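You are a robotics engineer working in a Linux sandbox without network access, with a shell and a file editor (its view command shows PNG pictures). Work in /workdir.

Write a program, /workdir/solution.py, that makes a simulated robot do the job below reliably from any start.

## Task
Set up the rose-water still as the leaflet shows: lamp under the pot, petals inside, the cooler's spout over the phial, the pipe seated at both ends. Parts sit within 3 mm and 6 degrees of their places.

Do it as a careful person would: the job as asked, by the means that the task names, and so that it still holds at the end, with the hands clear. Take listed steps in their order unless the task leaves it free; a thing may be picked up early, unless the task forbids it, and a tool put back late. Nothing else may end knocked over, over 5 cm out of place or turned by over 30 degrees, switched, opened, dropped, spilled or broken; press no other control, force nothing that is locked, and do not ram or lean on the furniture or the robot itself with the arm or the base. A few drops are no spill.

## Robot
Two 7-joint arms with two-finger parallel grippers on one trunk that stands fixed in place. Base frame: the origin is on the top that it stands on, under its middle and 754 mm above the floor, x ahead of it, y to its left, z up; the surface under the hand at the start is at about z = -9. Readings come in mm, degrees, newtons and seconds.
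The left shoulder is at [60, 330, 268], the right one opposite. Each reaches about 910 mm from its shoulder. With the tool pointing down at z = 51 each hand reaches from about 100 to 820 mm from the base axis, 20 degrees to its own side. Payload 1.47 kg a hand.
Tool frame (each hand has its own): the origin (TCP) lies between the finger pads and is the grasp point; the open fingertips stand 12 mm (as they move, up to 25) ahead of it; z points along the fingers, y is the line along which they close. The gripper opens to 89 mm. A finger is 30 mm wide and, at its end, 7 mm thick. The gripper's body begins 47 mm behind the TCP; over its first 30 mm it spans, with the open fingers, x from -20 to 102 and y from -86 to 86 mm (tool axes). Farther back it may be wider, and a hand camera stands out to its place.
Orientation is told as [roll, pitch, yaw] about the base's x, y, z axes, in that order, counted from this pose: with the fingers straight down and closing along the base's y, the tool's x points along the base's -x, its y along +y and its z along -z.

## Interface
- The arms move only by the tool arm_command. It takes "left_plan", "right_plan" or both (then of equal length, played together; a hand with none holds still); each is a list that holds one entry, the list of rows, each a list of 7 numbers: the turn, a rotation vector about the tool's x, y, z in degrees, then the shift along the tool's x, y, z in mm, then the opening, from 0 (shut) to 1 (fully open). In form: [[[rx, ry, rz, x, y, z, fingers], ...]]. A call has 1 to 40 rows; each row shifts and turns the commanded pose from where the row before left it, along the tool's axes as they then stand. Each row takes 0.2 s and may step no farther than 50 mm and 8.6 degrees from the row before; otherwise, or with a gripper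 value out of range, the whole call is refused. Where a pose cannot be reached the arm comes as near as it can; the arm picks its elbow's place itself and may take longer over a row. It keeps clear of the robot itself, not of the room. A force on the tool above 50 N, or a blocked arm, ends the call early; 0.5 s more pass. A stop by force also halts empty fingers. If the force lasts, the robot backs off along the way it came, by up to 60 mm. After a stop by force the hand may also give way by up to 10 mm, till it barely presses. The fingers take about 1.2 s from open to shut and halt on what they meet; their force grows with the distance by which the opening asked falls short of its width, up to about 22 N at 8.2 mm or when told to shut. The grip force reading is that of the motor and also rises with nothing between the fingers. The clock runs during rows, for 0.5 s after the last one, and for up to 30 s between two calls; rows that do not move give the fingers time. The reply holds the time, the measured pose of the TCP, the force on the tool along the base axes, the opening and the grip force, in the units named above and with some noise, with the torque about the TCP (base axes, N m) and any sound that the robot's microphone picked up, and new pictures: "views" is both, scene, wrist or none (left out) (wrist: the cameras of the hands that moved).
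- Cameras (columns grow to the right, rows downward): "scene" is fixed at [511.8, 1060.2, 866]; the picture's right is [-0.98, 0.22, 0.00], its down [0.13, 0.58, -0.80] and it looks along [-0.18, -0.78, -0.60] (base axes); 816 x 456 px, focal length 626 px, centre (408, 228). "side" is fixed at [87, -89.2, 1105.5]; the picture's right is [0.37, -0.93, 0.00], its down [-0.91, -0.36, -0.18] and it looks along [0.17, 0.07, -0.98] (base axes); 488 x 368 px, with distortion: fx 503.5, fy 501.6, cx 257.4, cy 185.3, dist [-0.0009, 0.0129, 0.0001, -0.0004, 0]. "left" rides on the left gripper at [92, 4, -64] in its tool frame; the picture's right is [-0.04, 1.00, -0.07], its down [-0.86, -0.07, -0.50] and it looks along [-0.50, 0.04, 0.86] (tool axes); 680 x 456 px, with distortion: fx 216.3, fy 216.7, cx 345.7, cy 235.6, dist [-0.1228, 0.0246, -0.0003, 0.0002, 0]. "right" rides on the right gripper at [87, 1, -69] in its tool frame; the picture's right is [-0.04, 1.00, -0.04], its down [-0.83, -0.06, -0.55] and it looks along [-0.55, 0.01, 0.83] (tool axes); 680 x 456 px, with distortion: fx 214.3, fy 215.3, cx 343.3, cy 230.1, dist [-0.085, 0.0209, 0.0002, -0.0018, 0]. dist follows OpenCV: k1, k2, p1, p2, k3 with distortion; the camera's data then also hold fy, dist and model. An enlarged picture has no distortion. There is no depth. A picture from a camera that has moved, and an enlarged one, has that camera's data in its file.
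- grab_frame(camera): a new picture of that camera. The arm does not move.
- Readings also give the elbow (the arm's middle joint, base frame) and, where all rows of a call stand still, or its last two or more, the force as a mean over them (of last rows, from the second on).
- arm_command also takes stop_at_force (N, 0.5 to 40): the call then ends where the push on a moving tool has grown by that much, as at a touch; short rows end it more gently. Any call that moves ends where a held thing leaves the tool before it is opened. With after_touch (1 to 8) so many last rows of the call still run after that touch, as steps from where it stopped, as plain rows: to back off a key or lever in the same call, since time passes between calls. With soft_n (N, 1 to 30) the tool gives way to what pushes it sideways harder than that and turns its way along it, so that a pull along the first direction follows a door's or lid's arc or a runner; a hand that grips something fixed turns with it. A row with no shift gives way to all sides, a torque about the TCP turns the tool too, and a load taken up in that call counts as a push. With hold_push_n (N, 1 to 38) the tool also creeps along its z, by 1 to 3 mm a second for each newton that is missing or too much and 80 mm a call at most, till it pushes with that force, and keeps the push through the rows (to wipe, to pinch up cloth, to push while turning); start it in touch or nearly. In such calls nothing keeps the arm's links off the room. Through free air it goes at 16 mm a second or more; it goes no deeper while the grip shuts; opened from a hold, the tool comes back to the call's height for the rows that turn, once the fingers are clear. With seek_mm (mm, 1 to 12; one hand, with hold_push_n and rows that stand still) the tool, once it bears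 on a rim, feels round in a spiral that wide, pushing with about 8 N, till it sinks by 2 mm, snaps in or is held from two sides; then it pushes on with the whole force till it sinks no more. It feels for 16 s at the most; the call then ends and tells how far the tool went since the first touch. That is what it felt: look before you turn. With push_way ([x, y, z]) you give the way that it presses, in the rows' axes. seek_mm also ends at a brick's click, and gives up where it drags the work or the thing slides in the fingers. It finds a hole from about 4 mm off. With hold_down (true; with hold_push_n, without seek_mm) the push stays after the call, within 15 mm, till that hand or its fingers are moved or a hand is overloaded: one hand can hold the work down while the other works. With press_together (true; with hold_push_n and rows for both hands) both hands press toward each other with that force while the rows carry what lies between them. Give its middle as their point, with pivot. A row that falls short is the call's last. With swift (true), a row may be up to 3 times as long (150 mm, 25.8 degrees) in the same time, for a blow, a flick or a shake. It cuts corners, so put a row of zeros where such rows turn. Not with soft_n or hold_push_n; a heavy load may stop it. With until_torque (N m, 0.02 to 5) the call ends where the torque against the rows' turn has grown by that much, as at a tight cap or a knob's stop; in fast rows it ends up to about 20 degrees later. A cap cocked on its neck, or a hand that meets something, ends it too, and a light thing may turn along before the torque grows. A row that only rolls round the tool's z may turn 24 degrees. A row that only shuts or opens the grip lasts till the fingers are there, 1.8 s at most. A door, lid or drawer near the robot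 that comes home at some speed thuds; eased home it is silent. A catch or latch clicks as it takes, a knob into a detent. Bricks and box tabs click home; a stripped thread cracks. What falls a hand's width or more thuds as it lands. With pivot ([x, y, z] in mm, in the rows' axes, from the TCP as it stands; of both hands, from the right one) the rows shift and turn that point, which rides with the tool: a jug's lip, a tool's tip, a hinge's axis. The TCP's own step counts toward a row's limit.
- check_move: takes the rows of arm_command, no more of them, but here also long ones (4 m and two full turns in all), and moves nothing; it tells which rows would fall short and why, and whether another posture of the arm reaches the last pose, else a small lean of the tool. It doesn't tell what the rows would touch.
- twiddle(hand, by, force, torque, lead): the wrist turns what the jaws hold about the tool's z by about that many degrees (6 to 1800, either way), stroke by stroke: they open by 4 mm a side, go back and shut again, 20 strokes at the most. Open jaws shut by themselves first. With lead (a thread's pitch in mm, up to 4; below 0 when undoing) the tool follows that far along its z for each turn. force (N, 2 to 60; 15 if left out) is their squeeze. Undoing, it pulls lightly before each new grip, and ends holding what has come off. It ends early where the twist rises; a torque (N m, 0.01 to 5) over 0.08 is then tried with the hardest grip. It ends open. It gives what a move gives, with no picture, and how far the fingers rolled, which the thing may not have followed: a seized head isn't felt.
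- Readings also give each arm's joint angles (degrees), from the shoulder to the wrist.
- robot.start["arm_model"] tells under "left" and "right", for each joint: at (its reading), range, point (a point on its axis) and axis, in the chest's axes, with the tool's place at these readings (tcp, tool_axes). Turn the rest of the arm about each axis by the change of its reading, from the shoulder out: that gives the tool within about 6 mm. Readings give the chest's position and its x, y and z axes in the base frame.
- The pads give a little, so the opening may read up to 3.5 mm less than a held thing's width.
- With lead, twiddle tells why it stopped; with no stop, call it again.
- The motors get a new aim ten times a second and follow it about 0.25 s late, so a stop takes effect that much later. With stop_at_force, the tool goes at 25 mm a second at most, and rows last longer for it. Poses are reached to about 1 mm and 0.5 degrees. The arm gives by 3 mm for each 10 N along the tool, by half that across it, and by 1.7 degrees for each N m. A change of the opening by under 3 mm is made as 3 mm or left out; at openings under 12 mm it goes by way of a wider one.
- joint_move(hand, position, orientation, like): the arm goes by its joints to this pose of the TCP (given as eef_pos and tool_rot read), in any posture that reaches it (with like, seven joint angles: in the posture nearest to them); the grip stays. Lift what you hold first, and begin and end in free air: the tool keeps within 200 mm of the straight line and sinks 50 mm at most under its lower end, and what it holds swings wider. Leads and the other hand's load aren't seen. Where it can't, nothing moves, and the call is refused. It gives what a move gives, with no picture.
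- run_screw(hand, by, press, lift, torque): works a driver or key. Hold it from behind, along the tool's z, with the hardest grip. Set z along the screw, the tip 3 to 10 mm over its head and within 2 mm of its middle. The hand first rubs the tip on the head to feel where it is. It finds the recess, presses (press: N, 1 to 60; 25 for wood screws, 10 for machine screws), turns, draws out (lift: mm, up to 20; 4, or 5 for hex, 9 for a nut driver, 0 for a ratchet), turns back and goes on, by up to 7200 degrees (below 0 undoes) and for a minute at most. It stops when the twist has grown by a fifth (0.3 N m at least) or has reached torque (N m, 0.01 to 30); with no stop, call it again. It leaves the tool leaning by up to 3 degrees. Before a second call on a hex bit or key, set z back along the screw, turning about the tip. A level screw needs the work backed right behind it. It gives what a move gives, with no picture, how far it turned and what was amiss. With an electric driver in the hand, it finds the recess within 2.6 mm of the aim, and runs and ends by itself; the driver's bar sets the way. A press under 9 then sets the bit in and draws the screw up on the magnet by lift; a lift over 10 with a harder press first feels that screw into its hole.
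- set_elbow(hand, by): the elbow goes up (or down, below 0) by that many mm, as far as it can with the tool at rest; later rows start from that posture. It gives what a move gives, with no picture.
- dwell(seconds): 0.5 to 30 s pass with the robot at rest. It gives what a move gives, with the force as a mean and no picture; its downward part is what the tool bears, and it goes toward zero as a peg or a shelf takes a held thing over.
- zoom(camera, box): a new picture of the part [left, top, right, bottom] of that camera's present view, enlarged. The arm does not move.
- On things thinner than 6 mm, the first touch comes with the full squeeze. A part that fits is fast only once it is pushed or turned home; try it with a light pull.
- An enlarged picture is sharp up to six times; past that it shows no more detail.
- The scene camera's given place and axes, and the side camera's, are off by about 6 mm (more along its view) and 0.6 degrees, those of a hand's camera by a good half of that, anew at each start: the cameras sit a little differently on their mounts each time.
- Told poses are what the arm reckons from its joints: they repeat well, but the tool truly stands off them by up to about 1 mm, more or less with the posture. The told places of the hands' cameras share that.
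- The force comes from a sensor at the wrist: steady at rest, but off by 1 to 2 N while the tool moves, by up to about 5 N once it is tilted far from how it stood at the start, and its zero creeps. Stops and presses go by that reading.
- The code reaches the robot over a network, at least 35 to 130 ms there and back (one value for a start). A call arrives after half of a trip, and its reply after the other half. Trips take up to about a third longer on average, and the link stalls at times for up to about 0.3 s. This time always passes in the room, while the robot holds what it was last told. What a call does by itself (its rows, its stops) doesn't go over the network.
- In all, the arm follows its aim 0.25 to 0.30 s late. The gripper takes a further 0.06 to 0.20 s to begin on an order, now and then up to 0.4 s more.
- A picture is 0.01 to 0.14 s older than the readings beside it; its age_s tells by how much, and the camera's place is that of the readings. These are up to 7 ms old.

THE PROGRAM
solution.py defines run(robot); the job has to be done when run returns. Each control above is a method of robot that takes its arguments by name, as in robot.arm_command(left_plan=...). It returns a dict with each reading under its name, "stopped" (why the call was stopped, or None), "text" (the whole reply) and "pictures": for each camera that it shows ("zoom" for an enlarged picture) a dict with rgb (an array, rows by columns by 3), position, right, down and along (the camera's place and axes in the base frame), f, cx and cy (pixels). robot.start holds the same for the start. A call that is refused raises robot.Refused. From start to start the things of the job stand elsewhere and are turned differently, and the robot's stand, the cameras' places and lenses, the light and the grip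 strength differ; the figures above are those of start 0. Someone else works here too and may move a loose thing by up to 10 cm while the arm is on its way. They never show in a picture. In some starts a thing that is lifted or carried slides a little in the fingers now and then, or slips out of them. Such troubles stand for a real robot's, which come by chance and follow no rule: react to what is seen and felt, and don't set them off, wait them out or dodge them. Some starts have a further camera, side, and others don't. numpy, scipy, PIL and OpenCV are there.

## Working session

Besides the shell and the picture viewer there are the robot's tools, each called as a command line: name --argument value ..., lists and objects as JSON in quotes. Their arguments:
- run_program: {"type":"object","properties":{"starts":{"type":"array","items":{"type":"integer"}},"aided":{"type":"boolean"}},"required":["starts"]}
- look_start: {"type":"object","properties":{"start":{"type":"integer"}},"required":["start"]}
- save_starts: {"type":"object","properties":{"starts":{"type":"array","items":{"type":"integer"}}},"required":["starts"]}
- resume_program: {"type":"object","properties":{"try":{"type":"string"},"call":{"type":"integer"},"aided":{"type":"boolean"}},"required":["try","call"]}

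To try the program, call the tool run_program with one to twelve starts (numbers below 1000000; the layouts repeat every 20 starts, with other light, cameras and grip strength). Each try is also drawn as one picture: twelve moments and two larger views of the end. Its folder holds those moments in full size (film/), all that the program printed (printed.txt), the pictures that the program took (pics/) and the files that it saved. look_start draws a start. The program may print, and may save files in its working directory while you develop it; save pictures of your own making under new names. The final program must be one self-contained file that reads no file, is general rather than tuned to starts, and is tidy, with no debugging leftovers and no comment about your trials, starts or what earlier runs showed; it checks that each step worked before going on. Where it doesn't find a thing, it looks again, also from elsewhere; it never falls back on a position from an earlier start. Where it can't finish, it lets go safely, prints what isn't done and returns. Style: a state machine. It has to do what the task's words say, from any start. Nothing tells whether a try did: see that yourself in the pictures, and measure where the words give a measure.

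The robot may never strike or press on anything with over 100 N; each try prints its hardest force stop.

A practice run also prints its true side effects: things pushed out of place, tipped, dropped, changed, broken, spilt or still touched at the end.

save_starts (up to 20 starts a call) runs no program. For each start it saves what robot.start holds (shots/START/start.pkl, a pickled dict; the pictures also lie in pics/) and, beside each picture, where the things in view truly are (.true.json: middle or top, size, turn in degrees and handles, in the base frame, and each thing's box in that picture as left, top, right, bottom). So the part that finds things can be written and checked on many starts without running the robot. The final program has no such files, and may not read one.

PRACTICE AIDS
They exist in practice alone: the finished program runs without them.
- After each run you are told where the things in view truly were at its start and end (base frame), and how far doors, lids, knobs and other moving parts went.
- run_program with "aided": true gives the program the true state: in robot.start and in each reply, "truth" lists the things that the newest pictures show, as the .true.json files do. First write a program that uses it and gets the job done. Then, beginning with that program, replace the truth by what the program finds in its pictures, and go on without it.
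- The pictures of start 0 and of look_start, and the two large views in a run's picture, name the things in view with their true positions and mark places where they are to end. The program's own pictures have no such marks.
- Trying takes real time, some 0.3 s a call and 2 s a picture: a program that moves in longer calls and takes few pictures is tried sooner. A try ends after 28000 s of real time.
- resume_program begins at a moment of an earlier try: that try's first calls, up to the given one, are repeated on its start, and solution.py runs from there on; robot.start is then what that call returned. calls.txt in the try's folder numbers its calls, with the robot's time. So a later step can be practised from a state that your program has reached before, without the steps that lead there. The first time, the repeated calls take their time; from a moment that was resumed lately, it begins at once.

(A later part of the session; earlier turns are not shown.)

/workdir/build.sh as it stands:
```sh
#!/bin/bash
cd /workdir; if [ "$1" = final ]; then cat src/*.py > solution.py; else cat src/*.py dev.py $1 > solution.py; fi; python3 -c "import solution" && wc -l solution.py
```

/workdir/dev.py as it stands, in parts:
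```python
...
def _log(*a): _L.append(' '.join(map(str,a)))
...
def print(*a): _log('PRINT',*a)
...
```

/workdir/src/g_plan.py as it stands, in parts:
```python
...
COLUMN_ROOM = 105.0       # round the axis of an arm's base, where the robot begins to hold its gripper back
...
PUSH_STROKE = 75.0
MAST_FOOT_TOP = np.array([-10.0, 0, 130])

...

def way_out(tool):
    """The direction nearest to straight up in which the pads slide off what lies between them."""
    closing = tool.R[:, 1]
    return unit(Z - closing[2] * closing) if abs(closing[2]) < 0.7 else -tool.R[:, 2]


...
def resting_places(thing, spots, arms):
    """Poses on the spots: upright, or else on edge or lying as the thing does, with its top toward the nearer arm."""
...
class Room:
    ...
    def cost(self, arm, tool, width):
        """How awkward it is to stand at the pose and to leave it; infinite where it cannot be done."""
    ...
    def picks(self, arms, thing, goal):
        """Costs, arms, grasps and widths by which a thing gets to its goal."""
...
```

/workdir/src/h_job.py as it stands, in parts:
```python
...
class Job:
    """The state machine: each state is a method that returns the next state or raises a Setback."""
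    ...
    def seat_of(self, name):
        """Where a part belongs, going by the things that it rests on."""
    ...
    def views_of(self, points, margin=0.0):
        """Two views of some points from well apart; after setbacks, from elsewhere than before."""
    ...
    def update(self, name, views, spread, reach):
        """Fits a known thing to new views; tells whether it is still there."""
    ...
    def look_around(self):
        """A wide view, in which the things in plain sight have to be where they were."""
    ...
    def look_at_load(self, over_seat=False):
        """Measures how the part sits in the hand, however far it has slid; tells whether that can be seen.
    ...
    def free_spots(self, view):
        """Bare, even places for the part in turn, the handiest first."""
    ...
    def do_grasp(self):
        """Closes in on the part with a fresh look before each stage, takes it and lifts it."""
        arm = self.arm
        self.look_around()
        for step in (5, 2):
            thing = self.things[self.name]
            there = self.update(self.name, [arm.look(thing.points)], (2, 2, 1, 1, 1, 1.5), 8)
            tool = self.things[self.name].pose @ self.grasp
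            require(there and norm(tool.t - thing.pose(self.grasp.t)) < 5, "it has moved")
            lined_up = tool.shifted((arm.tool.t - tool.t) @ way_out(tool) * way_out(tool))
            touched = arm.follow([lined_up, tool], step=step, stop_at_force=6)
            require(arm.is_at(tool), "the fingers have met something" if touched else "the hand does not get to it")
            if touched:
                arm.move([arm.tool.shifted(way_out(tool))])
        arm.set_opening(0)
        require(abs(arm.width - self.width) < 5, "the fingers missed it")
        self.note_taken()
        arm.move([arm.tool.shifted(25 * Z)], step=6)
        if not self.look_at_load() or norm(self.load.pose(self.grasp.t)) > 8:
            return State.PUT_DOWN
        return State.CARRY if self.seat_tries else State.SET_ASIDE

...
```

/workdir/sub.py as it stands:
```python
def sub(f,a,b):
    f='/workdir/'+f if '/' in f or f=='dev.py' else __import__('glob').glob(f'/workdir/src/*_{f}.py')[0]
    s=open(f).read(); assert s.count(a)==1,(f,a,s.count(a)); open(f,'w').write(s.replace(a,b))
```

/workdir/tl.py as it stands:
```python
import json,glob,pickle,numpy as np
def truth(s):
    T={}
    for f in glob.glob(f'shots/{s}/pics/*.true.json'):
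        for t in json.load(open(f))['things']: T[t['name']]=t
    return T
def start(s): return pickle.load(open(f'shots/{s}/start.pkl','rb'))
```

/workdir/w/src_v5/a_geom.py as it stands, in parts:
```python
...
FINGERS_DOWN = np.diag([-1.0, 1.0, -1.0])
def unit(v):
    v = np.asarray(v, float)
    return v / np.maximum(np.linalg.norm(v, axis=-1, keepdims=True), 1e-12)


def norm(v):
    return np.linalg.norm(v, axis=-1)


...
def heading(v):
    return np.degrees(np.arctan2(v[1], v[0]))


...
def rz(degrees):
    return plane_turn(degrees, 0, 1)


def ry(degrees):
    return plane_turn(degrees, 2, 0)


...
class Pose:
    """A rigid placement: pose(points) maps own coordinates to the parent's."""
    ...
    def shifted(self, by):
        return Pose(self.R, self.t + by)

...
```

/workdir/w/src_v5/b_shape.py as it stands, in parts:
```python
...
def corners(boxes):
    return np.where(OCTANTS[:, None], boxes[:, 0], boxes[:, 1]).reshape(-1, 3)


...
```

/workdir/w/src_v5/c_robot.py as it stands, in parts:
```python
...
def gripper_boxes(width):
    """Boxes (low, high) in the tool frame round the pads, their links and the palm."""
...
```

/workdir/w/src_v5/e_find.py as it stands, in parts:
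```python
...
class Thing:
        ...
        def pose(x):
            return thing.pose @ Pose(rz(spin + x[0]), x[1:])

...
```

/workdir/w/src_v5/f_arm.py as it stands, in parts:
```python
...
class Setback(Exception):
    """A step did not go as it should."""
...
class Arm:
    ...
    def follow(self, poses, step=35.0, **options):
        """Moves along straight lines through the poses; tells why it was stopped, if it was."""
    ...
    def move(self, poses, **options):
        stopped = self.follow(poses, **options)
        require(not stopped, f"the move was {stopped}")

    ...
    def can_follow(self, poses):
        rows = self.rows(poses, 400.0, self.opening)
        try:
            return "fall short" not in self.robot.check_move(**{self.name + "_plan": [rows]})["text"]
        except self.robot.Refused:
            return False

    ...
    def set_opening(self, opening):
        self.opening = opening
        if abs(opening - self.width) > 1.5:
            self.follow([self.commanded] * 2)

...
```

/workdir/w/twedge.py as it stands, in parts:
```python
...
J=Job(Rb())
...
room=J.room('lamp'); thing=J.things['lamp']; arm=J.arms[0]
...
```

resume_program --try "057_start486775" --call 90 --aided true

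```text
start 486775: the program ran to its end; ended at 1537 s after 792 calls; force stops 0; side effects: none; picture: runs/061_start486775/film.png
truly, at the start (base frame, mm): still stand middle [277.0, 94.0, 40.0], turned -14.0 degrees; spirit lamp middle [201.0, 363.0, 22.0], turned -128.0 degrees; blue phial middle [188.0, -422.0, 26.0], turned -176.0 degrees; copper still pot middle [388.0, 444.0, 53.0], turned -61.0 degrees; petal basket middle [244.0, 268.0, 35.0], turned 88.0 degrees; onion dome middle [297.0, 332.0, 36.0], turned 144.0 degrees; coil cooler middle [302.0, -186.0, 59.0], turned 84.0 degrees; swan-neck pipe middle [414.0, -261.0, 37.0], turned -85.0 degrees; still leaflet middle [570.0, 34.0, 126.0], turned -88.0 degrees; pipe board middle [329.0, -268.0, 13.0], turned -85.0 degrees; pot board middle [301.0, 340.0, -1.0], turned -87.0 degrees
truly, at the end (base frame, mm): still stand middle [277.0, 94.0, 40.0], turned -14.0 degrees; spirit lamp middle [149.0, 322.0, 20.0], turned -144.0 degrees; blue phial middle [188.0, -422.0, 26.0], turned -176.0 degrees; copper still pot middle [388.0, 444.0, 53.0], turned -61.0 degrees; petal basket middle [200.0, -62.0, 27.0], turned 26.0 degrees; onion dome middle [297.0, 332.0, 36.0], turned 144.0 degrees; coil cooler middle [302.0, -186.0, 59.0], turned 84.0 degrees; swan-neck pipe middle [414.0, -261.0, 37.0], turned -85.0 degrees
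```

```bash
cd /workdir && grep -v -E "^  (search|swing|REFUSED|fit)" runs/061_start486775/log.txt | grep -v -E "follow l 2 -> .* 24[0-9]\.?.?\] err" | cut -c1-240 | sed -n 11,95p
```

```text
== SURVEY stand t=191.7 real=43
== CHOOSE stand t=252.8 real=143
== LOCATE lamp t=252.8 real=143
== APPROACH lamp t=267.0 real=158
== MAKE_ROOM lamp t=267.0 real=195
== LOCATE basket t=267.0 real=204
== APPROACH basket t=303.2 real=238
PRINT basket: no hand can take it out of the way
== RECOVER basket t=303.2 real=238
== INSPECT basket t=306.6 real=239
== CHOOSE basket t=312.5 real=246
== LOCATE lamp t=312.5 real=246
== APPROACH lamp t=319.1 real=255
== MAKE_ROOM lamp t=319.1 real=277
== LOCATE basket t=319.1 real=285
== APPROACH basket t=355.3 real=316
PRINT basket: no hand can take it out of the way
== RECOVER basket t=355.3 real=316
== INSPECT basket t=357.3 real=317
== CHOOSE basket t=363.5 real=324
== LOCATE lamp t=363.5 real=324
== APPROACH lamp t=369.7 real=332
== MAKE_ROOM lamp t=369.7 real=365
== LOCATE basket t=369.7 real=372
== APPROACH basket t=407.0 real=406
  follow l 2 -> [238.2 268.8 128.3] err [0.13 0.38 0.22] 0.2d w 28.1 F [-0.1 -0.5  0.5] 
== GRASP basket t=415.9 real=415
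  follow l 2 -> [239.1 268.7  78.3] err [ 0.78  0.41 -0.06] 0.1d w 28.1 F [-0.4  0.   0.4] 
  follow l 2 -> [239.2 268.7  78.5] err [0.63 0.44 0.47] 0.0d w 28.1 F [-0.1  0.1  0.2] 
  follow l 2 -> [238.8 267.6  78.3] err [ 0.01 -0.81  0.1 ] 0.0d w 12.5 F [0.1 0.2 0.1] 
  follow l 1 -> [238.8 267.5 103.3] err [ 0.  -0.1  0. ] 0.0d w 12.5 F [ 0.  -0.1  0.2] 
== SET_ASIDE basket t=424.4 real=426
  follow l 27 -> [197.5 -55.3 113.4] err [-0.76 -0.06 -0.93] 0.1d w 12.0 F [ 0.  -0.1  0.3] 
== PUT_DOWN basket t=431.9 real=437
  follow l 1 -> [197.3 -55.2  88.7] err [-0.2   0.1  -0.66] 0.0d w 12.0 F [-0.2 -0.4  0.2] 
  follow l 1 -> [197.7 -56.7  72.1] err [ 0.2  -1.4  10.74] 0.1d w 12.0 F [ 0.1 -0.1  0.8] stopped in row 16 (left hand): the force on the tool changed by as much as was asked; the 
  follow l 2 -> [197.2 -56.3  72. ] err [-0.5  0.4 -0.1] 0.1d w 21.1 F [ 0.  -0.3  0.4] 
  TRUTH petal basket [245.0, 268.0, 35.0] -> [200.0, -62.0, 27.0] yaw 26.0 tilt 0 size [48.0, 48.0, 63.0]
  follow l 1 -> [197.  -55.7  91.8] err [ 0.23  0.72 -0.2 ] 0.1d w 21.1 F [ 0.  -0.4  0.3] 
  follow l 1 -> [195.8 -55.8 137. ] err [-0.16  0.19  0.21] 0.0d w 21.1 F [-0.1 -0.3  0.2] 
== INSPECT basket t=441.7 real=448
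== CHOOSE basket t=449.4 real=457
== LOCATE lamp t=449.4 real=457
== APPROACH lamp t=455.8 real=465
== MAKE_ROOM lamp t=455.8 real=499
== LOCATE dome t=455.8 real=504
== APPROACH dome t=491.6 real=534
PRINT dome: no hand can take it out of the way
== RECOVER dome t=491.6 real=534
== INSPECT dome t=493.7 real=535
== CHOOSE dome t=499.2 real=542
== LOCATE lamp t=499.2 real=542
== APPROACH lamp t=505.8 real=550
== MAKE_ROOM lamp t=505.8 real=581
== LOCATE dome t=505.8 real=586
== APPROACH dome t=542.2 real=617
PRINT dome: no hand can take it out of the way
== RECOVER dome t=542.2 real=617
== INSPECT dome t=544.0 real=618
== CHOOSE dome t=550.8 real=626
== LOCATE lamp t=550.8 real=626
== APPROACH lamp t=557.0 real=634
== MAKE_ROOM lamp t=557.0 real=655
== LOCATE dome t=557.0 real=659
== APPROACH dome t=589.8 real=688
PRINT dome: no hand can take it out of the way
== RECOVER dome t=589.8 real=688
== INSPECT dome t=591.6 real=690
== CHOOSE dome t=597.9 real=697
== LOCATE lamp t=597.9 real=697
== APPROACH lamp t=604.2 real=706
== MAKE_ROOM lamp t=604.2 real=728
== PUSH_FREE lamp t=604.2 real=728
  open ways [101, 124, 146, 169, -169, -146, -124, -101, -79]
  follow l 2 -> [182.2 420.2  71. ] err [ 0.03 -0.59 -0.12] 0.2d w 45.1 F [-0.1  0.1  0.1] 
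  cannot follow 2 [167.54 303.44  26.93] left hand would fall short: row 1, 2 (row 1: the arm would meet the robot's body; short by 26.0 mm and 0.0 degrees; another posture of the arm reaches the last pose)
  follow l 2 -> [188.6 370.1  89.2] err [ 0.4  -0.52  0.37] 0.1d w 45.1 F [ 0.2 -0.2  0.2] 
  cannot follow 2 [169.12 290.35  29.29] left hand would fall short: row 1, 2 (row 1: the arm would meet the robot's body; short by 46.0 mm and 0.0 degrees; no clear posture reaches the last pose from here)
  follow l 2 -> [188.1 371.1  88.7] err [-0.1   0.48 -0.13] 0.1d w 45.1 F [0.2 0.  0.3] 
  cannot follow 2 [169.12 290.35  29.29] left hand would fall short: row 1, 2 (row 1: the arm would meet the robot's body; short by 46.0 mm and 0.0 degrees; no clear posture reaches the last pose from here)
  follow l 2 -> [203.6 353.   88.9] err [-0.58  0.22  0.07] 0.3d w 45.1 F [-0.2 -0.5  0.5] 
  cannot follow 2 [155.83 285.93  29.29] left hand would fall short: row 1, 2 (row 1: the arm would meet the robot's body; short by 21.0 mm and 0.0 degrees; no clear posture reaches the last pose from here)
  follow l 2 -> [204.3 352.4  88.3] err [ 0.12 -0.38 -0.53] 0.4d w 45.1 F [ 0.  -0.2  0.2] 
  cannot follow 2 [155.83 285.93  29.29] left hand would fall short: row 1, 2 (row 1: the arm would meet the robot's body; short by 21.0 mm and 0.0 degrees; no clear posture reaches the last pose from here)
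  follow l 2 -> [168.  399.4  88.9] err [-0.42 -0.81  0.07] 0.2d w 45.1 F [ 0.3 -0.1  0.1] 
```

```bash
cd /workdir && cat > w/fix13.py <<'E'
import sys; sys.path.insert(0,'/workdir')
from sub import sub
sub('job','''        self.resting_places = resting_places(self.things[self.name], self.free_spots(self.look_around()), self.arms)
''','''        view = self.look_around() if self.due else self.views_of(self.things["stand"].points, margin=500)[0]
        self.resting_places = resting_places(self.things[self.name], self.free_spots(view), self.arms)
''')
E
python3 w/fix13.py && ./build.sh final && cat > w/twedge3.py <<'E'
from twedge import *
for wo in (('dome',),('basket',),('dome','basket')):
    r=J.room('lamp',*wo)
    for gn,goal in (('same',thing.pose),('seat',J.seat_of('lamp')),('spot',Pose(t=(280,300,J.table+4)))):
        P=sorted(r.picks(J.arms,thing,goal),key=lambda p:p[0])
        print(wo,gn,len(P))
        for c,a,g,w in P[:5]:
            tool=thing.pose@g; fc=norm((tool(corners(gripper_boxes(w+16)))-arm.shoulder)[:,:2]).min()
            print('   ',a.name,round(c),round(w),'az',round(heading(-tool.R[:,2])),'abs',round(180-tool.tilt),'cam','up' if tool.R[2,0]>0 else 'dn',round(fc))
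E
cd w && python3 twedge3.py | tail -n +9
```

```text
1915 solution.py
('dome',) same 2
    left 76 17 az 7 abs 57 cam up 66
    right 111 45 az 7 abs 27 cam dn 68
('dome',) seat 0
('dome',) spot 0
('basket',) same 6
    left 58 45 az -27 abs 60 cam up 73
    left 68 17 az -10 abs 58 cam up 70
    left 73 17 az -27 abs 60 cam up 65
    right 128 45 az -27 abs 60 cam up 73
    right 134 17 az -10 abs 58 cam up 70
('basket',) seat 0
('basket',) spot 0
('dome', 'basket') same 14
    left 43 45 az -10 abs 58 cam up 81
    left 51 45 az -27 abs 60 cam up 73
    left 52 45 az 7 abs 57 cam up 74
    left 60 45 az 24 abs 58 cam up 67
    left 68 17 az -10 abs 58 cam up 70
('dome', 'basket') seat 0
('dome', 'basket') spot 0
```

```bash
cd /workdir && python3 - <<'E'
from sub import sub
sub('plan','spots if tilt > 30 else []','spots if tilt > 10 else []')
sub('plan','upright, or else on edge or lying as the thing does,','upright, or else on edge or tilted as the thing is,')
E
./build.sh
```

```text
2030 solution.py
```

resume_program --try "057_start486775" --call 90 --aided true

```text
start 486775: the program ran to its end; ended at 2946 s after 1602 calls; force stops 0; side effects: none; picture: runs/062_start486775/film.png
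truly, at the start (base frame, mm): still stand middle [277.0, 94.0, 40.0], turned -14.0 degrees; spirit lamp middle [201.0, 363.0, 22.0], turned -128.0 degrees; blue phial middle [188.0, -422.0, 26.0], turned -176.0 degrees; copper still pot middle [388.0, 444.0, 53.0], turned -61.0 degrees; petal basket middle [244.0, 268.0, 35.0], turned 88.0 degrees; onion dome middle [297.0, 332.0, 36.0], turned 144.0 degrees; coil cooler middle [302.0, -186.0, 59.0], turned 84.0 degrees; swan-neck pipe middle [414.0, -261.0, 37.0], turned -85.0 degrees; still leaflet middle [570.0, 34.0, 126.0], turned -88.0 degrees; pipe board middle [329.0, -268.0, 13.0], turned -85.0 degrees; pot board middle [301.0, 340.0, -1.0], turned -87.0 degrees
truly, at the end (base frame, mm): still stand middle [277.0, 94.0, 40.0], turned -14.0 degrees; spirit lamp middle [144.0, 306.0, 19.0], turned -139.0 degrees; blue phial middle [188.0, -422.0, 26.0], turned -176.0 degrees; copper still pot middle [388.0, 444.0, 53.0], turned -61.0 degrees; petal basket middle [314.0, -68.0, 27.0], turned 67.0 degrees; onion dome middle [216.0, -32.0, 28.0], turned 40.0 degrees; coil cooler middle [302.0, -186.0, 59.0], turned 84.0 degrees; swan-neck pipe middle [414.0, -261.0, 37.0], turned -85.0 degrees
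```

```bash
cd /workdir && grep -v -E "^  (search|swing|fit)" runs/062_start486775/log.txt | grep -v -E "follow l 2 -> .* 24[0-9]\.?.?\] err" | awk '/== PUT_DOWN dome/{p=1} p' | uniq -c | cut -c6-230 | sed -n 8,60p; grep PRINT runs/062_start486775/log.txt | cut -c1-120| uniq -c
```

```text
 1 == INSPECT dome t=509.6 real=577
 1 == CHOOSE dome t=517.5 real=586
 1 == LOCATE lamp t=517.5 real=586
 1 == APPROACH lamp t=524.0 real=593
 1   follow l 2 -> [158.5 313.3 100.9] err [-0.2   0.74  0.17] 0.3d w 60.7 F [-0.1  0.   0.7] 
 1   cannot follow 1 [159.83 318.5   26.15] left hand would fall short: row 1 (row 1: the arm would meet the robot's body; short by 67.0 mm and 0.0 degrees; another posture of the arm reaches the last pose)
 1   cannot follow 2 [159.49 322.2   98.76] left hand would fall short: row 2 (row 2: the arm would meet the robot's body; short by 3.0 mm and 0.0 degrees; no clear posture reaches the last pose from here; it does with the to
 1   cannot follow 2 [154.18 303.8  101.73] left hand would fall short: row 2 (row 2: the arm would meet the robot's body; short by 6.0 mm and 0.0 degrees; no clear posture reaches the last pose from here; it does with the to
 2   REFUSED joint_move it found no way there; nothing moved
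 1   follow l 2 -> [435.9 193.2 397.8] err [0. 0. 0.] 0.0d w 60.7 F [-0.2 -0.2 -0.2] 
 2   REFUSED joint_move it found no way there; nothing moved
 1   follow l 2 -> [435.9 193.2 397.7] err [ 0.   0.  -0.1] 0.0d w 32.9 F [-0.1  0.  -0.2] 
 4   REFUSED joint_move it found no way there; nothing moved
 1   follow r 2 -> [ 183.4 -709.9  397.5] err [0.1 0.1 0. ] 0.0d w 60.7 F [-0.2  0.5 -0.4] 
 8   REFUSED joint_move it found no way there; nothing moved
 1   follow r 2 -> [ 435.1 -194.3  398.1] err [-0.4 -1.1 -0.1] 0.0d w 32.9 F [-0.2  0.4 -0.5] 
 4   REFUSED joint_move it found no way there; nothing moved
 1 == MAKE_ROOM lamp t=622.9 real=763
 1 == PUSH_FREE lamp t=622.9 real=763
 1   open ways [101, 146, 169, -169, -146, -124, -101, -79]
 1   follow l 2 -> [211.7 375.6  70.9] err [-0.39  0.17 -0.42] 0.2d w 32.9 F [ 0.  -0.6  0.2] 
 1   cannot follow 2 [175.42 291.67  27.42] left hand would fall short: row 1, 2 (row 1: the arm would meet the robot's body; short by 16.0 mm and 0.0 degrees; another posture of the arm reaches the last pose)
 1   follow l 2 -> [212.1 376.3  71.3] err [ 0.01  0.87 -0.02] 0.2d w 32.9 F [ 0.2 -0.6  0.5] 
 1   cannot follow 2 [175.42 291.67  27.42] left hand would fall short: row 1, 2 (row 1: the arm would meet the robot's body; short by 16.0 mm and 0.0 degrees; another posture of the arm reaches the last pose)
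 1   follow l 2 -> [229.1 348.   71.6] err [ 1.04 -0.08  0.28] 0.4d w 32.9 F [ 0.2 -0.4  0.2] 
 1   cannot follow 2 [162.12 284.72  27.42] left hand would fall short: row 2 (row 2: the arm would meet the robot's body; short by 70.0 mm and 0.0 degrees; no clear posture reaches the last pose from here)
 1   follow l 2 -> [182.2 420.6  71.7] err [0.25 0.05 0.38] 0.1d w 32.9 F [-0.1  0.   0.3] 
 1   cannot follow 2 [167.52 303.5   27.42] left hand would fall short: row 1, 2 (row 1: the arm would meet the robot's body; short by 20.0 mm and 0.0 degrees; another posture of the arm reaches the last pose)
 1   follow l 2 -> [182.  420.6  70.7] err [ 0.05  0.05 -0.62] 0.3d w 32.9 F [ 0.1 -0.2  0.3] 
 1   cannot follow 2 [167.52 303.5   27.42] left hand would fall short: row 1, 2 (row 1: the arm would meet the robot's body; short by 20.0 mm and 0.0 degrees; another posture of the arm reaches the last pose)
 1   cannot follow 2 [154.46 363.97 101.97] left hand would fall short: row 2 (row 2: the arm would meet the robot's body; short by 9.0 mm and 0.0 degrees; no clear posture reaches the last pose from here)
 1   follow l 2 -> [160.7 365.3 102.6] err [-0.09  0.07  2.05] 0.1d w 32.9 F [ 0.2 -0.6  0.5] 
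 1   cannot follow 2 [175.42 291.67  32.26] left hand would fall short: row 1, 2 (row 1: the arm would meet the robot's body; short by 69.0 mm and 0.0 degrees; another posture of the arm reaches the last pose)
 1   follow l 2 -> [217.9 400.9  70.8] err [ 0.43 -0.39 -0.52] 0.2d w 32.9 F [0.1 0.  0. ] 
 1   cannot follow 2 [159.34 298.67  27.42] left hand would fall short: row 2 (row 2: the arm would meet the robot's body; short by 66.0 mm and 0.0 degrees; no clear posture reaches the last pose from here)
 1   follow l 2 -> [216.4 400.8  71.7] err [-1.07 -0.49  0.38] 0.3d w 32.9 F [-0.1 -0.2  0.2] 
 1   cannot follow 2 [159.34 298.67  27.42] left hand would fall short: row 2 (row 2: the arm would meet the robot's body; short by 67.0 mm and 0.0 degrees; no clear posture reaches the last pose from here)
 1   cannot follow 2 [170.42 359.54 101.97] left hand would fall short: row 2 (row 2: the arm would meet the robot's body; short by 3.0 mm and 0.0 degrees; no clear posture reaches the last pose from here; it does with the to
 1   follow l 2 -> [227.5 295.9  70.8] err [-0.51  0.47 -0.52] 0.1d w 32.9 F [ 0.1 -0.2  0.5] 
 1   cannot follow 2 [162.07 358.78  27.42] left hand would fall short: row 2 (row 2: the arm would meet the robot's body; short by 61.0 mm and 0.0 degrees; no clear posture reaches the last pose from here)
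 1   follow l 2 -> [226.9 295.8  71.4] err [-1.11  0.37  0.08] 0.3d w 32.9 F [ 0.3 -0.6  0.3] 
 1   cannot follow 2 [162.07 358.78  27.42] left hand would fall short: row 2 (row 2: the arm would meet the robot's body; short by 61.0 mm and 0.0 degrees; no clear posture reaches the last pose from here)
 1   follow l 2 -> [176.4 358.  100.9] err [-0.35 -0.28  0.35] 0.4d w 32.9 F [-0.1 -0.4  0.1] 
 1   follow l 2 -> [176.3 358.  101. ] err [-0.33 -0.18  0.33] 0.2d w 0.0 F [-0.1 -0.5  0. ] 
 1   follow l 1 -> [177.3 358.2  31.6] err [ 0.55 -0.08 -0.66] 0.4d w 0.0 F [-0.3 -0.3  0.3] 
 1   TRUTH spirit lamp [149.0, 322.0, 20.0] -> [144.0, 308.0, 19.0] yaw -140.0 tilt 13 size [46.0, 46.0, 37.0]
 1   follow l 1 -> [172.4 335.   32.5] err [10.28 50.28  0.24] 0.2d w 0.0 F [ 0.  -0.1  0.5] stopped in row 14 (left hand): the force on the tool changed by as much as was asked; the 
 1   follow l 1 -> [174.5 342.7  32.3] err [ 0.65 -0.06 -0.12] 0.0d w 0.0 F [ 0.4 -0.1  0.4] 
 1 == LOCATE lamp t=787.0 real=899
 1 == APPROACH lamp t=797.7 real=912
 1   cannot follow 2 [154.16 299.58  98.54] left hand would fall short: row 2 (row 2: joint 7 at its end (1 is at the shoulder); short by 8.0 mm and 0.0 degrees; no clear posture reaches the last pose from here; it does with 
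 1   follow l 2 -> [151.  292.5  99.3] err [ 0.06  0.56 -0.13] 0.1d w 61.7 F [-0.1 -0.4  0.3] 
 1   cannot follow 1 [154.75 299.84  26.46] left hand would fall short: row 1 (row 1: the arm would meet the robot's body; short by 66.0 mm and 0.0 degrees; another posture of the arm reaches the last pose)
      1 PRINT basket: the carry was stopped in row 32 (left hand): the held thing left the tool; the commanded pose is now the m
      3 PRINT lamp: no hand can take it or push it where it is
     10 PRINT lamp: no hand can take it where it is
      1 PRINT Not done, not in place: lamp, phial, pot, basket, dome, cooler, pipe.
```

```bash
cd /workdir && python3 - <<'E'
from sub import sub
sub('plan','''def way_out(tool):
    """The direction nearest to straight up in which the pads slide off what lies between them."""
    closing = tool.R[:, 1]
    return unit(Z - closing[2] * closing) if abs(closing[2]) < 0.7 else -tool.R[:, 2]
''','''def by_column(tool):
    """Whether the fingers reach in under an arm's base, so that the robot does not let them go straight up."""
    inward = (COLUMN_FOOT * (1, np.sign(tool.t[1]), 1) - tool.t) * (1, 1, 0)
    return norm(inward) < COLUMN_ROOM + 20 and tool.R[:, 2] @ unit(inward) > 0.3


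def way_out(tool):
    """The free direction nearest to straight up in which the pads slide off what lies between them."""
    closing = tool.R[:, 1]
    return -tool.R[:, 2] if abs(closing[2]) > 0.7 or by_column(tool) else unit(Z - closing[2] * closing)
''')
sub('plan','MAST_FOOT_TOP = np.array([-10.0, 0, 130])','COLUMN_FOOT, MAST_FOOT_TOP = np.array([[60.0, 330, 0], [-10, 0, 130]])')
sub('job','''        arm.move([arm.tool.shifted(25 * Z)], step=6)
        if not self.look_at_load()''','''        arm.move([arm.tool.shifted(80 * way_out(arm.tool) if by_column(arm.tool) else 25 * Z)], step=6)
        if not self.look_at_load()''')
E
./build.sh
```

```text
2036 solution.py
```

resume_program --try "057_start486775" --call 90 --aided true

```text
start 486775: the program ran to its end; ended at 1235 s after 741 calls; force stops 0; side effects: none; picture: runs/063_start486775/film.png
truly, at the start (base frame, mm): still stand middle [277.0, 94.0, 40.0], turned -14.0 degrees; spirit lamp middle [201.0, 363.0, 22.0], turned -128.0 degrees; blue phial middle [188.0, -422.0, 26.0], turned -176.0 degrees; copper still pot middle [388.0, 444.0, 53.0], turned -61.0 degrees; petal basket middle [244.0, 268.0, 35.0], turned 88.0 degrees; onion dome middle [297.0, 332.0, 36.0], turned 144.0 degrees; coil cooler middle [302.0, -186.0, 59.0], turned 84.0 degrees; swan-neck pipe middle [414.0, -261.0, 37.0], turned -85.0 degrees; still leaflet middle [570.0, 34.0, 126.0], turned -88.0 degrees; pipe board middle [329.0, -268.0, 13.0], turned -85.0 degrees; pot board middle [301.0, 340.0, -1.0], turned -87.0 degrees
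truly, at the end (base frame, mm): still stand middle [277.0, 94.0, 40.0], turned -14.0 degrees; spirit lamp middle [199.0, 115.0, 31.0], turned 157.0 degrees; blue phial middle [381.0, 68.0, 43.0], turned -150.0 degrees; copper still pot middle [199.0, 114.0, 102.0], turned -135.0 degrees; petal basket middle [199.0, 114.0, 139.0], turned 23.0 degrees; onion dome middle [199.0, 114.0, 173.0], turned 91.0 degrees; coil cooler middle [341.0, 79.0, 135.0], turned -13.0 degrees; swan-neck pipe middle [261.0, 99.0, 212.0], turned -14.0 degrees
```

```bash
cd /workdir && grep -v -E "^  (search|swing|fit)" runs/063_start486775/log.txt | grep -v -E "follow l 2 -> .* 24[0-9]\.?.?\] err" | awk '/== LOCATE phial/{exit} /== SURVEY/{p=1} p' | uniq -c | cut -c6-170 | grep -v -E "CHOOSE|INSPECT" | tail -n 70; grep -E "PRINT|VERDICT" runs/063_start486775/log.txt | cut -c1-150| uniq -c
```

```text
 1   follow l 2 -> [185.7 323.9  88.9] err [0.4  0.18 0.12] 0.2d w 33.1 F [-0.1 -0.5  0.3] 
 1   cannot follow 1 [150.83 321.55  50.16] left hand would fall short: row 1 (row 1: the arm would meet the robot's body; short by 32.0 mm and 0.0 degrees; no clear
 1   follow l 2 -> [181.4 293.3  87.7] err [ 0.22 -0.16 -0.37] 0.3d w 33.1 F [ 0.  -0.2  0.3] 
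 1   cannot follow 1 [149.59 314.99  49.62] left hand would fall short: row 1 (row 1: the arm would meet the robot's body; short by 34.0 mm and 0.0 degrees; no clear
 1   follow l 2 -> [182.2 338.5  89.3] err [-1.08 -0.36  0.21] 0.3d w 33.1 F [-0.2 -0.2  0.5] 
 1   cannot follow 1 [150.2  324.86  50.02] left hand would fall short: row 1 (row 1: the arm would meet the robot's body; short by 42.0 mm and 0.0 degrees; no clear
 1   follow l 2 -> [173.  280.2  85.2] err [-0.38  0.25 -0.53] 0.1d w 33.1 F [-0.1 -0.4  0.4] 
 1   cannot follow 1 [147.81 312.19  48.98] left hand would fall short: row 1 (row 1: the arm would meet the robot's body; short by 41.0 mm and 0.0 degrees; no clear
 2   REFUSED joint_move it found no way there; nothing moved
 1   follow l 2 -> [161.9 269.3  82.2] err [-0.37  0.24 -0.03] 0.2d w 33.1 F [-0.4 -0.4  0.5] 
 1   cannot follow 1 [145.4  309.98  48.14] left hand would fall short: row 1 (row 1: the arm would meet the robot's body; short by 50.0 mm and 0.0 degrees; no clear
 2   REFUSED joint_move it found no way there; nothing moved
 1   cannot follow 2 [148.68 261.73  77.84] left hand would fall short: row 2 (row 2: the arm would meet the robot's body; short by 25.0 mm and 0.0 degrees; no clear
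 6   REFUSED joint_move it found no way there; nothing moved
 1   follow l 2 -> [183.7 710.4 397.7] err [-0.1  0.  -0.1] 0.5d w 61.2 F [-0.1  0.   0.1] 
 1   follow l 2 -> [203.1 305.8  82.7] err [-1.26  0.49 -0.54] 0.4d w 61.2 F [ 0.2 -0.2  0.4] 
 1   cannot follow 1 [155.66 319.03  28.22] left hand would fall short: row 1 (row 1: the arm would meet the robot's body; short by 6.0 mm and 0.0 degrees; no clear 
 1   follow l 2 -> [198.  287.4  83.6] err [0.23 0.89 0.34] 0.1d w 61.2 F [ 0.  -0.4  0.2] 
 1   cannot follow 1 [154.57 315.96  30.67] left hand would fall short: row 1 (row 1: the arm would meet the robot's body; short by 23.0 mm and 0.0 degrees; no clear
 1   follow l 2 -> [202.1 344.6  83.9] err [0.21 0.22 0.66] 0.1d w 61.2 F [ 0.4 -0.3  0.2] 
 1   cannot follow 1 [155.31 324.65  28.22] left hand would fall short: row 1 (row 1: the arm would meet the robot's body; short by 29.0 mm and 0.0 degrees; no clear
 1   follow l 2 -> [193.2 362.4  83.5] err [0.21 0.2  0.24] 0.2d w 61.2 F [ 0.1 -0.1  0.1] 
 1   cannot follow 1 [153.84 327.56  30.67] left hand would fall short: row 1 (row 1: the arm would meet the robot's body; short by 42.0 mm and 0.0 degrees; no clear
 1   follow r 2 -> [ 183.  -710.2  397.6] err [-1.   0.3  0.1] 0.1d w 61.2 F [ 0.   0.7 -0.2] 
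 4   REFUSED joint_move it found no way there; nothing moved
 1   follow l 2 -> [205.9 324.3  81.2] err [-0.02 -0.72 -0.25] 0.1d w 61.2 F [ 0.1 -0.5  0.4] 
 1   cannot follow 1 [155.66 321.85  25.14] left hand would fall short: row 1 (row 1: the arm would meet the robot's body; short by 17.0 mm and 0.0 degrees; no clear
 1   follow l 2 -> [198.7 307.3  75.4] err [-1.19  0.52 -0.25] 0.2d w 33.1 F [ 0.3 -0.4  0.4] 
 1   cannot follow 1 [155.64 317.51  46.65] left hand would fall short: row 1 (row 1: the arm would meet the robot's body; short by 18.0 mm and 0.0 degrees; no clear
 1   follow l 2 -> [213.8 281.7  66. ] err [-0.71  0.01  0.13] 0.3d w 61.2 F [0.2 0.  0.1] 
 1 == GRASP lamp t=776.7 real=789
 1   follow l 2 -> [160.5 315.4  27.7] err [0.19 0.1  0.44] 0.3d w 61.2 F [-0.3 -0.3  0.5] 
 1   follow l 2 -> [160.4 315.4  27.8] err [0.59 0.04 0.69] 0.2d w 61.2 F [-0.1 -0.5  0.4] 
 1   follow l 2 -> [159.7 315.5  27.5] err [-0.32  0.12  0.15] 0.1d w 45.1 F [ 0.1 -0.1  0.7] 
 1   follow l 1 -> [218.6 280.3  68.5] err [ 0.19 -0.19 -0.56] 0.0d w 45.1 F [-0.3 -0.2 -0.6] 
 1 == SET_ASIDE lamp t=787.9 real=804
 1   follow l 5 -> [222.9 262.4  74.7] err [ 0.27 -0.4  -0.18] 0.4d w 45.1 F [-0.3 -0.5 -0.4] 
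 1 == PUT_DOWN lamp t=790.1 real=807
 1   follow l 1 -> [223.1 262.4  47. ] err [ 0.2   0.   -0.05] 0.0d w 45.1 F [-0.4 -0.2 -0.3] 
 1   follow l 1 -> [223.3 262.3  37.1] err [ 0.4  -0.1  18.05] 0.0d w 44.9 F [-0.6 -0.3  0.4] stopped in row 9 (left hand): the force on the tool changed by as much 
 1   follow l 2 -> [223.2 262.3  37.1] err [-0.1  0.   0. ] 0.0d w 54.0 F [-0.4 -0.3  0.5] 
 1   TRUTH spirit lamp [149.0, 322.0, 20.0] -> [218.0, 269.0, 22.0] yaw -159.0 tilt 0 size [46.0, 46.0, 37.0]
 1   follow l 1 -> [222.3 261.5  56.8] err [ 0.11  0.6  -0.23] 0.0d w 54.0 F [-0.2 -0.3  0.2] 
 1   follow l 1 -> [219.3 258.8 101.8] err [-0.72  0.45  0.17] 0.0d w 54.0 F [-0.3 -0.2  0.3] 
 1 == LOCATE lamp t=809.8 real=830
 1 == APPROACH lamp t=815.8 real=838
 1   follow l 2 -> [212.9 270.5 103.9] err [-0.83  0.78  0.59] 0.1d w 32.9 F [ 0.   0.2 -0.2] 
 1 == GRASP lamp t=829.8 real=856
 1   follow l 2 -> [213.9 270.2  51.9] err [-0.13  0.09  0.76] 0.2d w 32.9 F [-0.1 -0.1  0.2] 
 1   follow l 2 -> [213.9 270.2  51.9] err [-0.19  0.09  0.62] 0.2d w 32.9 F [0.2 0.2 0.2] 
 1   follow l 2 -> [214.  270.5  51.9] err [-0.02  0.36  0.4 ] 0.4d w 16.8 F [0.2 0.3 0. ] 
 1   follow l 1 -> [214.2 270.5  77.3] err [0.2 0.  0.4] 0.1d w 16.8 F [ 0.   0.  -0.3] 
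 1 == CARRY lamp t=838.4 real=869
 1   follow l 10 -> [167.7 174.9 141.5] err [0.81 0.07 0.29] 0.3d w 16.8 F [-0.2  0.1 -0.5] 
 1   follow l 9 -> [197.8 117.  140.6] err [ 0.61 -0.33 -0.5 ] 0.3d w 16.8 F [-0.1  0.2 -0.3] 
 1 == SEAT lamp t=845.5 real=880
 1   follow l 2 -> [197.6 118.6  77.1] err [ 0.36  0.77 -0.43] 0.3d w 16.8 F [-0.1  0.2 -0.3] 
 1   follow l 1 -> [198.2 117.5  74.2] err [ 0.85 -0.14  0.6 ] 0.2d w 16.8 F [-0.1 -0.1 -0.5] 
 1   follow l 1 -> [197.2 118.3  69.1] err [-0.14  0.66 -0.5 ] 0.1d w 16.8 F [ 0.  -0.2 -0.2] 
 1   follow l 1 -> [197.5 117.8  64.3] err [ 0.19  0.14 10.37] 0.1d w 16.8 F [-1.1  0.2  0.4] stopped in row 6 (left hand): the force on the tool changed by as much 
 1   follow l 1 -> [197.7 117.6  78.5] err [ 0.18 -0.18  0.9 ] 0.1d w 16.8 F [ 0.2  0.4 -0.6] 
 1   follow l 1 -> [197.3 118.8  74.1] err [ 0.32 -0.02  0.38] 0.2d w 16.8 F [-0.1  0.4 -0.5] 
 1   follow l 1 -> [196.9 118.9  70.3] err [-0.08  0.07  0.58] 0.3d w 16.8 F [ 0.2  0.  -0.6] 
 1   follow l 1 -> [197.3 118.5  60.7] err [ 0.35 -0.35  6.65] 0.3d w 16.8 F [ 0.  -0.2  0.2] stopped in row 8 (left hand): the force on the tool changed by as much 
 1   follow l 2 -> [197.3 118.5  60.6] err [ 0.   0.  -0.1] 0.0d w 25.9 F [0.  0.2 0. ] 
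 1   TRUTH spirit lamp [218.0, 269.0, 22.0] -> [199.0, 115.0, 31.0] yaw 157.0 tilt 0 size [46.0, 46.0, 37.0]
 1   follow l 1 -> [197.2 118.8  80.5] err [-0.07  0.32 -0.1 ] 0.1d w 25.9 F [-0.1  0.1 -0.3] 
 1   follow l 1 -> [196.3 119.4 125.7] err [-0.83  0.63  0.2 ] 0.0d w 25.9 F [-0.2  0.1  0. ] 
 1 == CHECK lamp t=865.3 real=908
 1   seated lamp True [-0.38  0.63  0.11] tilt 0.6 
      1 PRINT The still is set up.
      1 VERDICT lamp:1.6/0 phial:1.0/0 pot:0.8/1 basket:0.8/1 dome:1.9/1 cooler:1.5/1 pipe:1.4/0 OK t=1235.3
```

View /workdir/runs/063_start486775/film.png

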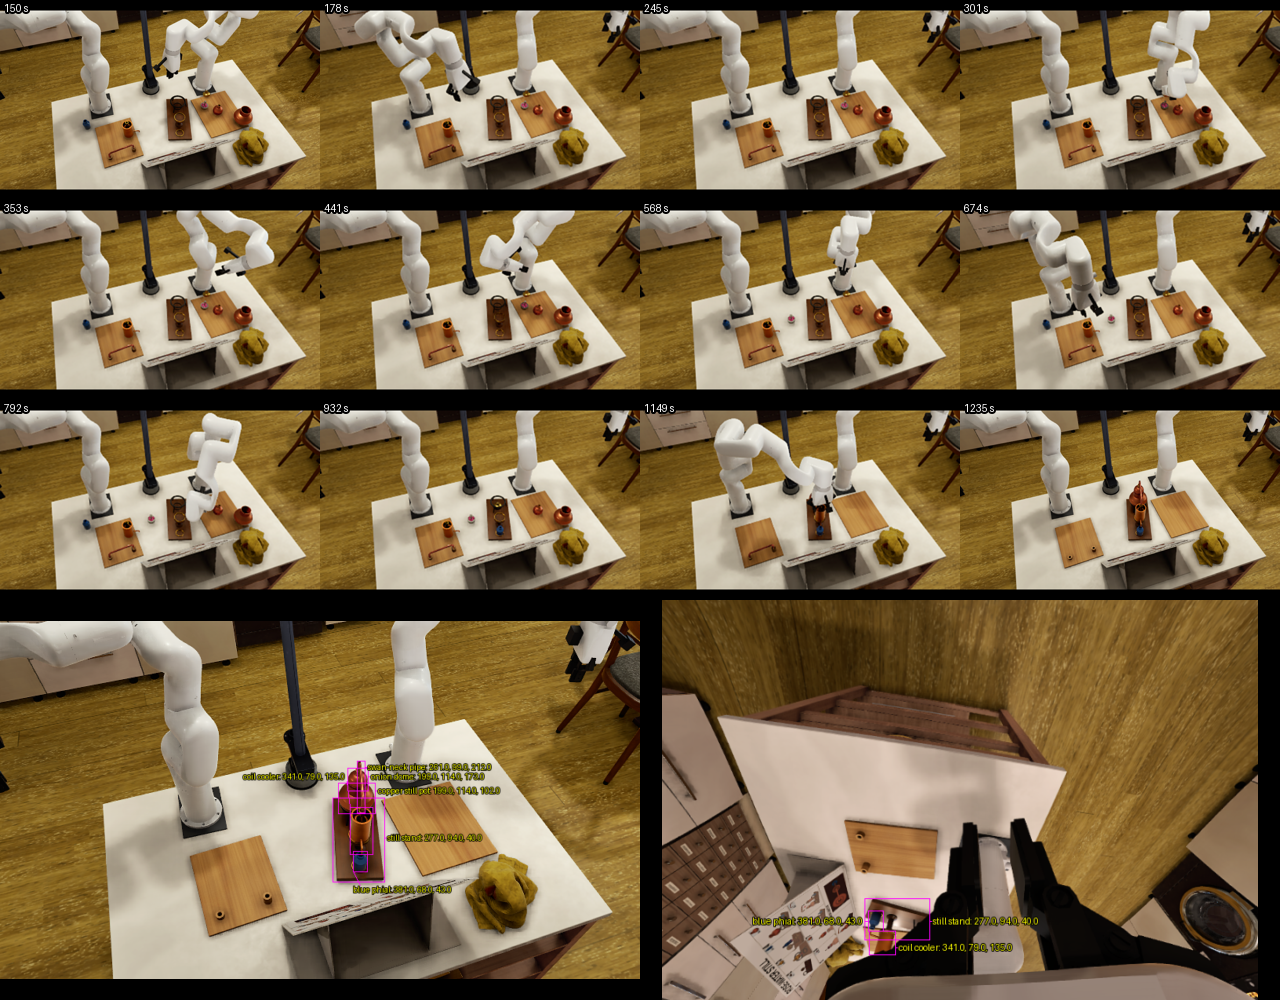

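```bash
cd /workdir && python3 - <<'E'
import sys; sys.path.insert(0,'.')
from tl import truth
import numpy as np
for l in range(20):
    T=truth(l)
    d=sorted((round(float(np.hypot(t['centre'][0]-60,abs(t['centre'][1])-330))),n) for n,t in T.items() if 'centre' in t and n in('spirit lamp','blue phial','copper still pot','petal basket','onion dome','coil cooler','swan-neck pipe'))
    print(l,d[:2],end=' | ')
E
cat > dropc.py <<'E'


# ======== practice only: let go of two parts beside an arm's base, to exercise the recovery
_DROP=set(); _rng=[]
_co=Job.carry_over
def _drop(s,tool,**k):
    if not _rng:
        _rng.append(np.random.default_rng(int(abs(s.things['stand'].pose.t[:2]).sum()*100)))
        _DROP.update(_rng[0].choice('lamp phial basket dome cooler lamp phial dome'.split(),2,replace=False))
    if s.name in _DROP and s.seat_tries:
        r=_rng[0]; arm=s.arm; _DROP.discard(s.name); pts=cKDTree(s.room().things[:,:2])
        for _ in range(40):
            az=r.uniform(-100,100); R=rz(az)@ry(r.uniform(18,32))@rz(180)@FINGERS_DOWN
            p=Pose(R,arm.shoulder*(1,1,0)+rz(az)@X*r.uniform(118,140)); p=p.shifted((s.table+28-p(s.load.points)[:,2].min())*Z)
            far=p.shifted(rz(az)@X*70+10*Z)
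            if pts.query(p(s.load.points)[:,:2])[0].min()<20 or max(s.room().cost(arm,q,min(arm.width+30,89)) for q in (p,far))==np.inf: continue
            if _co(s,far) and arm.can_follow([far,p]):
                arm.move([far,p],step=15); _log('  DROP',s.name,arm.tool(s.load.middle))
                arm.set_opening(min(arm.width+30,89)); arm.follow([arm.tool.shifted(-80*R[:,2])]); arm.set_opening(0)
                raise Setback('DROPPED')
    return _co(s,tool,**k)
Job.carry_over=_drop
E
./build.sh dropc.py; cat rep2.sh
```

```text
0 [(137, 'blue phial'), (164, 'spirit lamp')] | 1 [(146, 'blue phial'), (207, 'petal basket')] | 2 [(158, 'spirit lamp'), (174, 'blue phial')] | 3 [(233, 'petal basket'), (249, 'blue phial')] | 4 [(129, 'blue phial'), (250, 'spirit lamp')] | 5 [(181, 'spirit lamp'), (189, 'petal basket')] | 6 [(155, 'blue phial'), (160, 'petal basket')] | 7 [(156, 'petal basket'), (160, 'blue phial')] | 8 [(189, 'petal basket'), (190, 'spirit lamp')] | 9 [(224, 'spirit lamp'), (228, 'copper still pot')] | 10 [(143, 'blue phial'), (184, 'petal basket')] | 11 [(174, 'petal basket'), (208, 'spirit lamp')] | 12 [(125, 'spirit lamp'), (203, 'blue phial')] | 13 [(127, 'spirit lamp'), (227, 'petal basket')] | 14 [(122, 'petal basket'), (203, 'blue phial')] | 15 [(145, 'spirit lamp'), (157, 'blue phial')] | 16 [(125, 'spirit lamp'), (213, 'petal basket')] | 17 [(200, 'blue phial'), (224, 'petal basket')] | 18 [(146, 'blue phial'), (167, 'spirit lamp')] | 19 [(147, 'petal basket'), (151, 'spirit lamp')] | 2058 solution.py
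#!/bin/bash
cd /workdir; for d in runs/$1*; do echo "## $d"; grep -E "^PRINT|VERDICT|CRASH|Error|TRUTH.*tilt ([4-9]|[0-9][0-9]+) " $d/log.txt | grep -v -E "is set up" | sed -E 's/^PRINT //; s/TRUTH [a-z -]* \[[^]]*\] ->//; s/ size.*//; s/\.0//g' | cut -c1-${3:-110} | uniq -c | sed 's/^ *1 //' | head -${2:-24}; done
```

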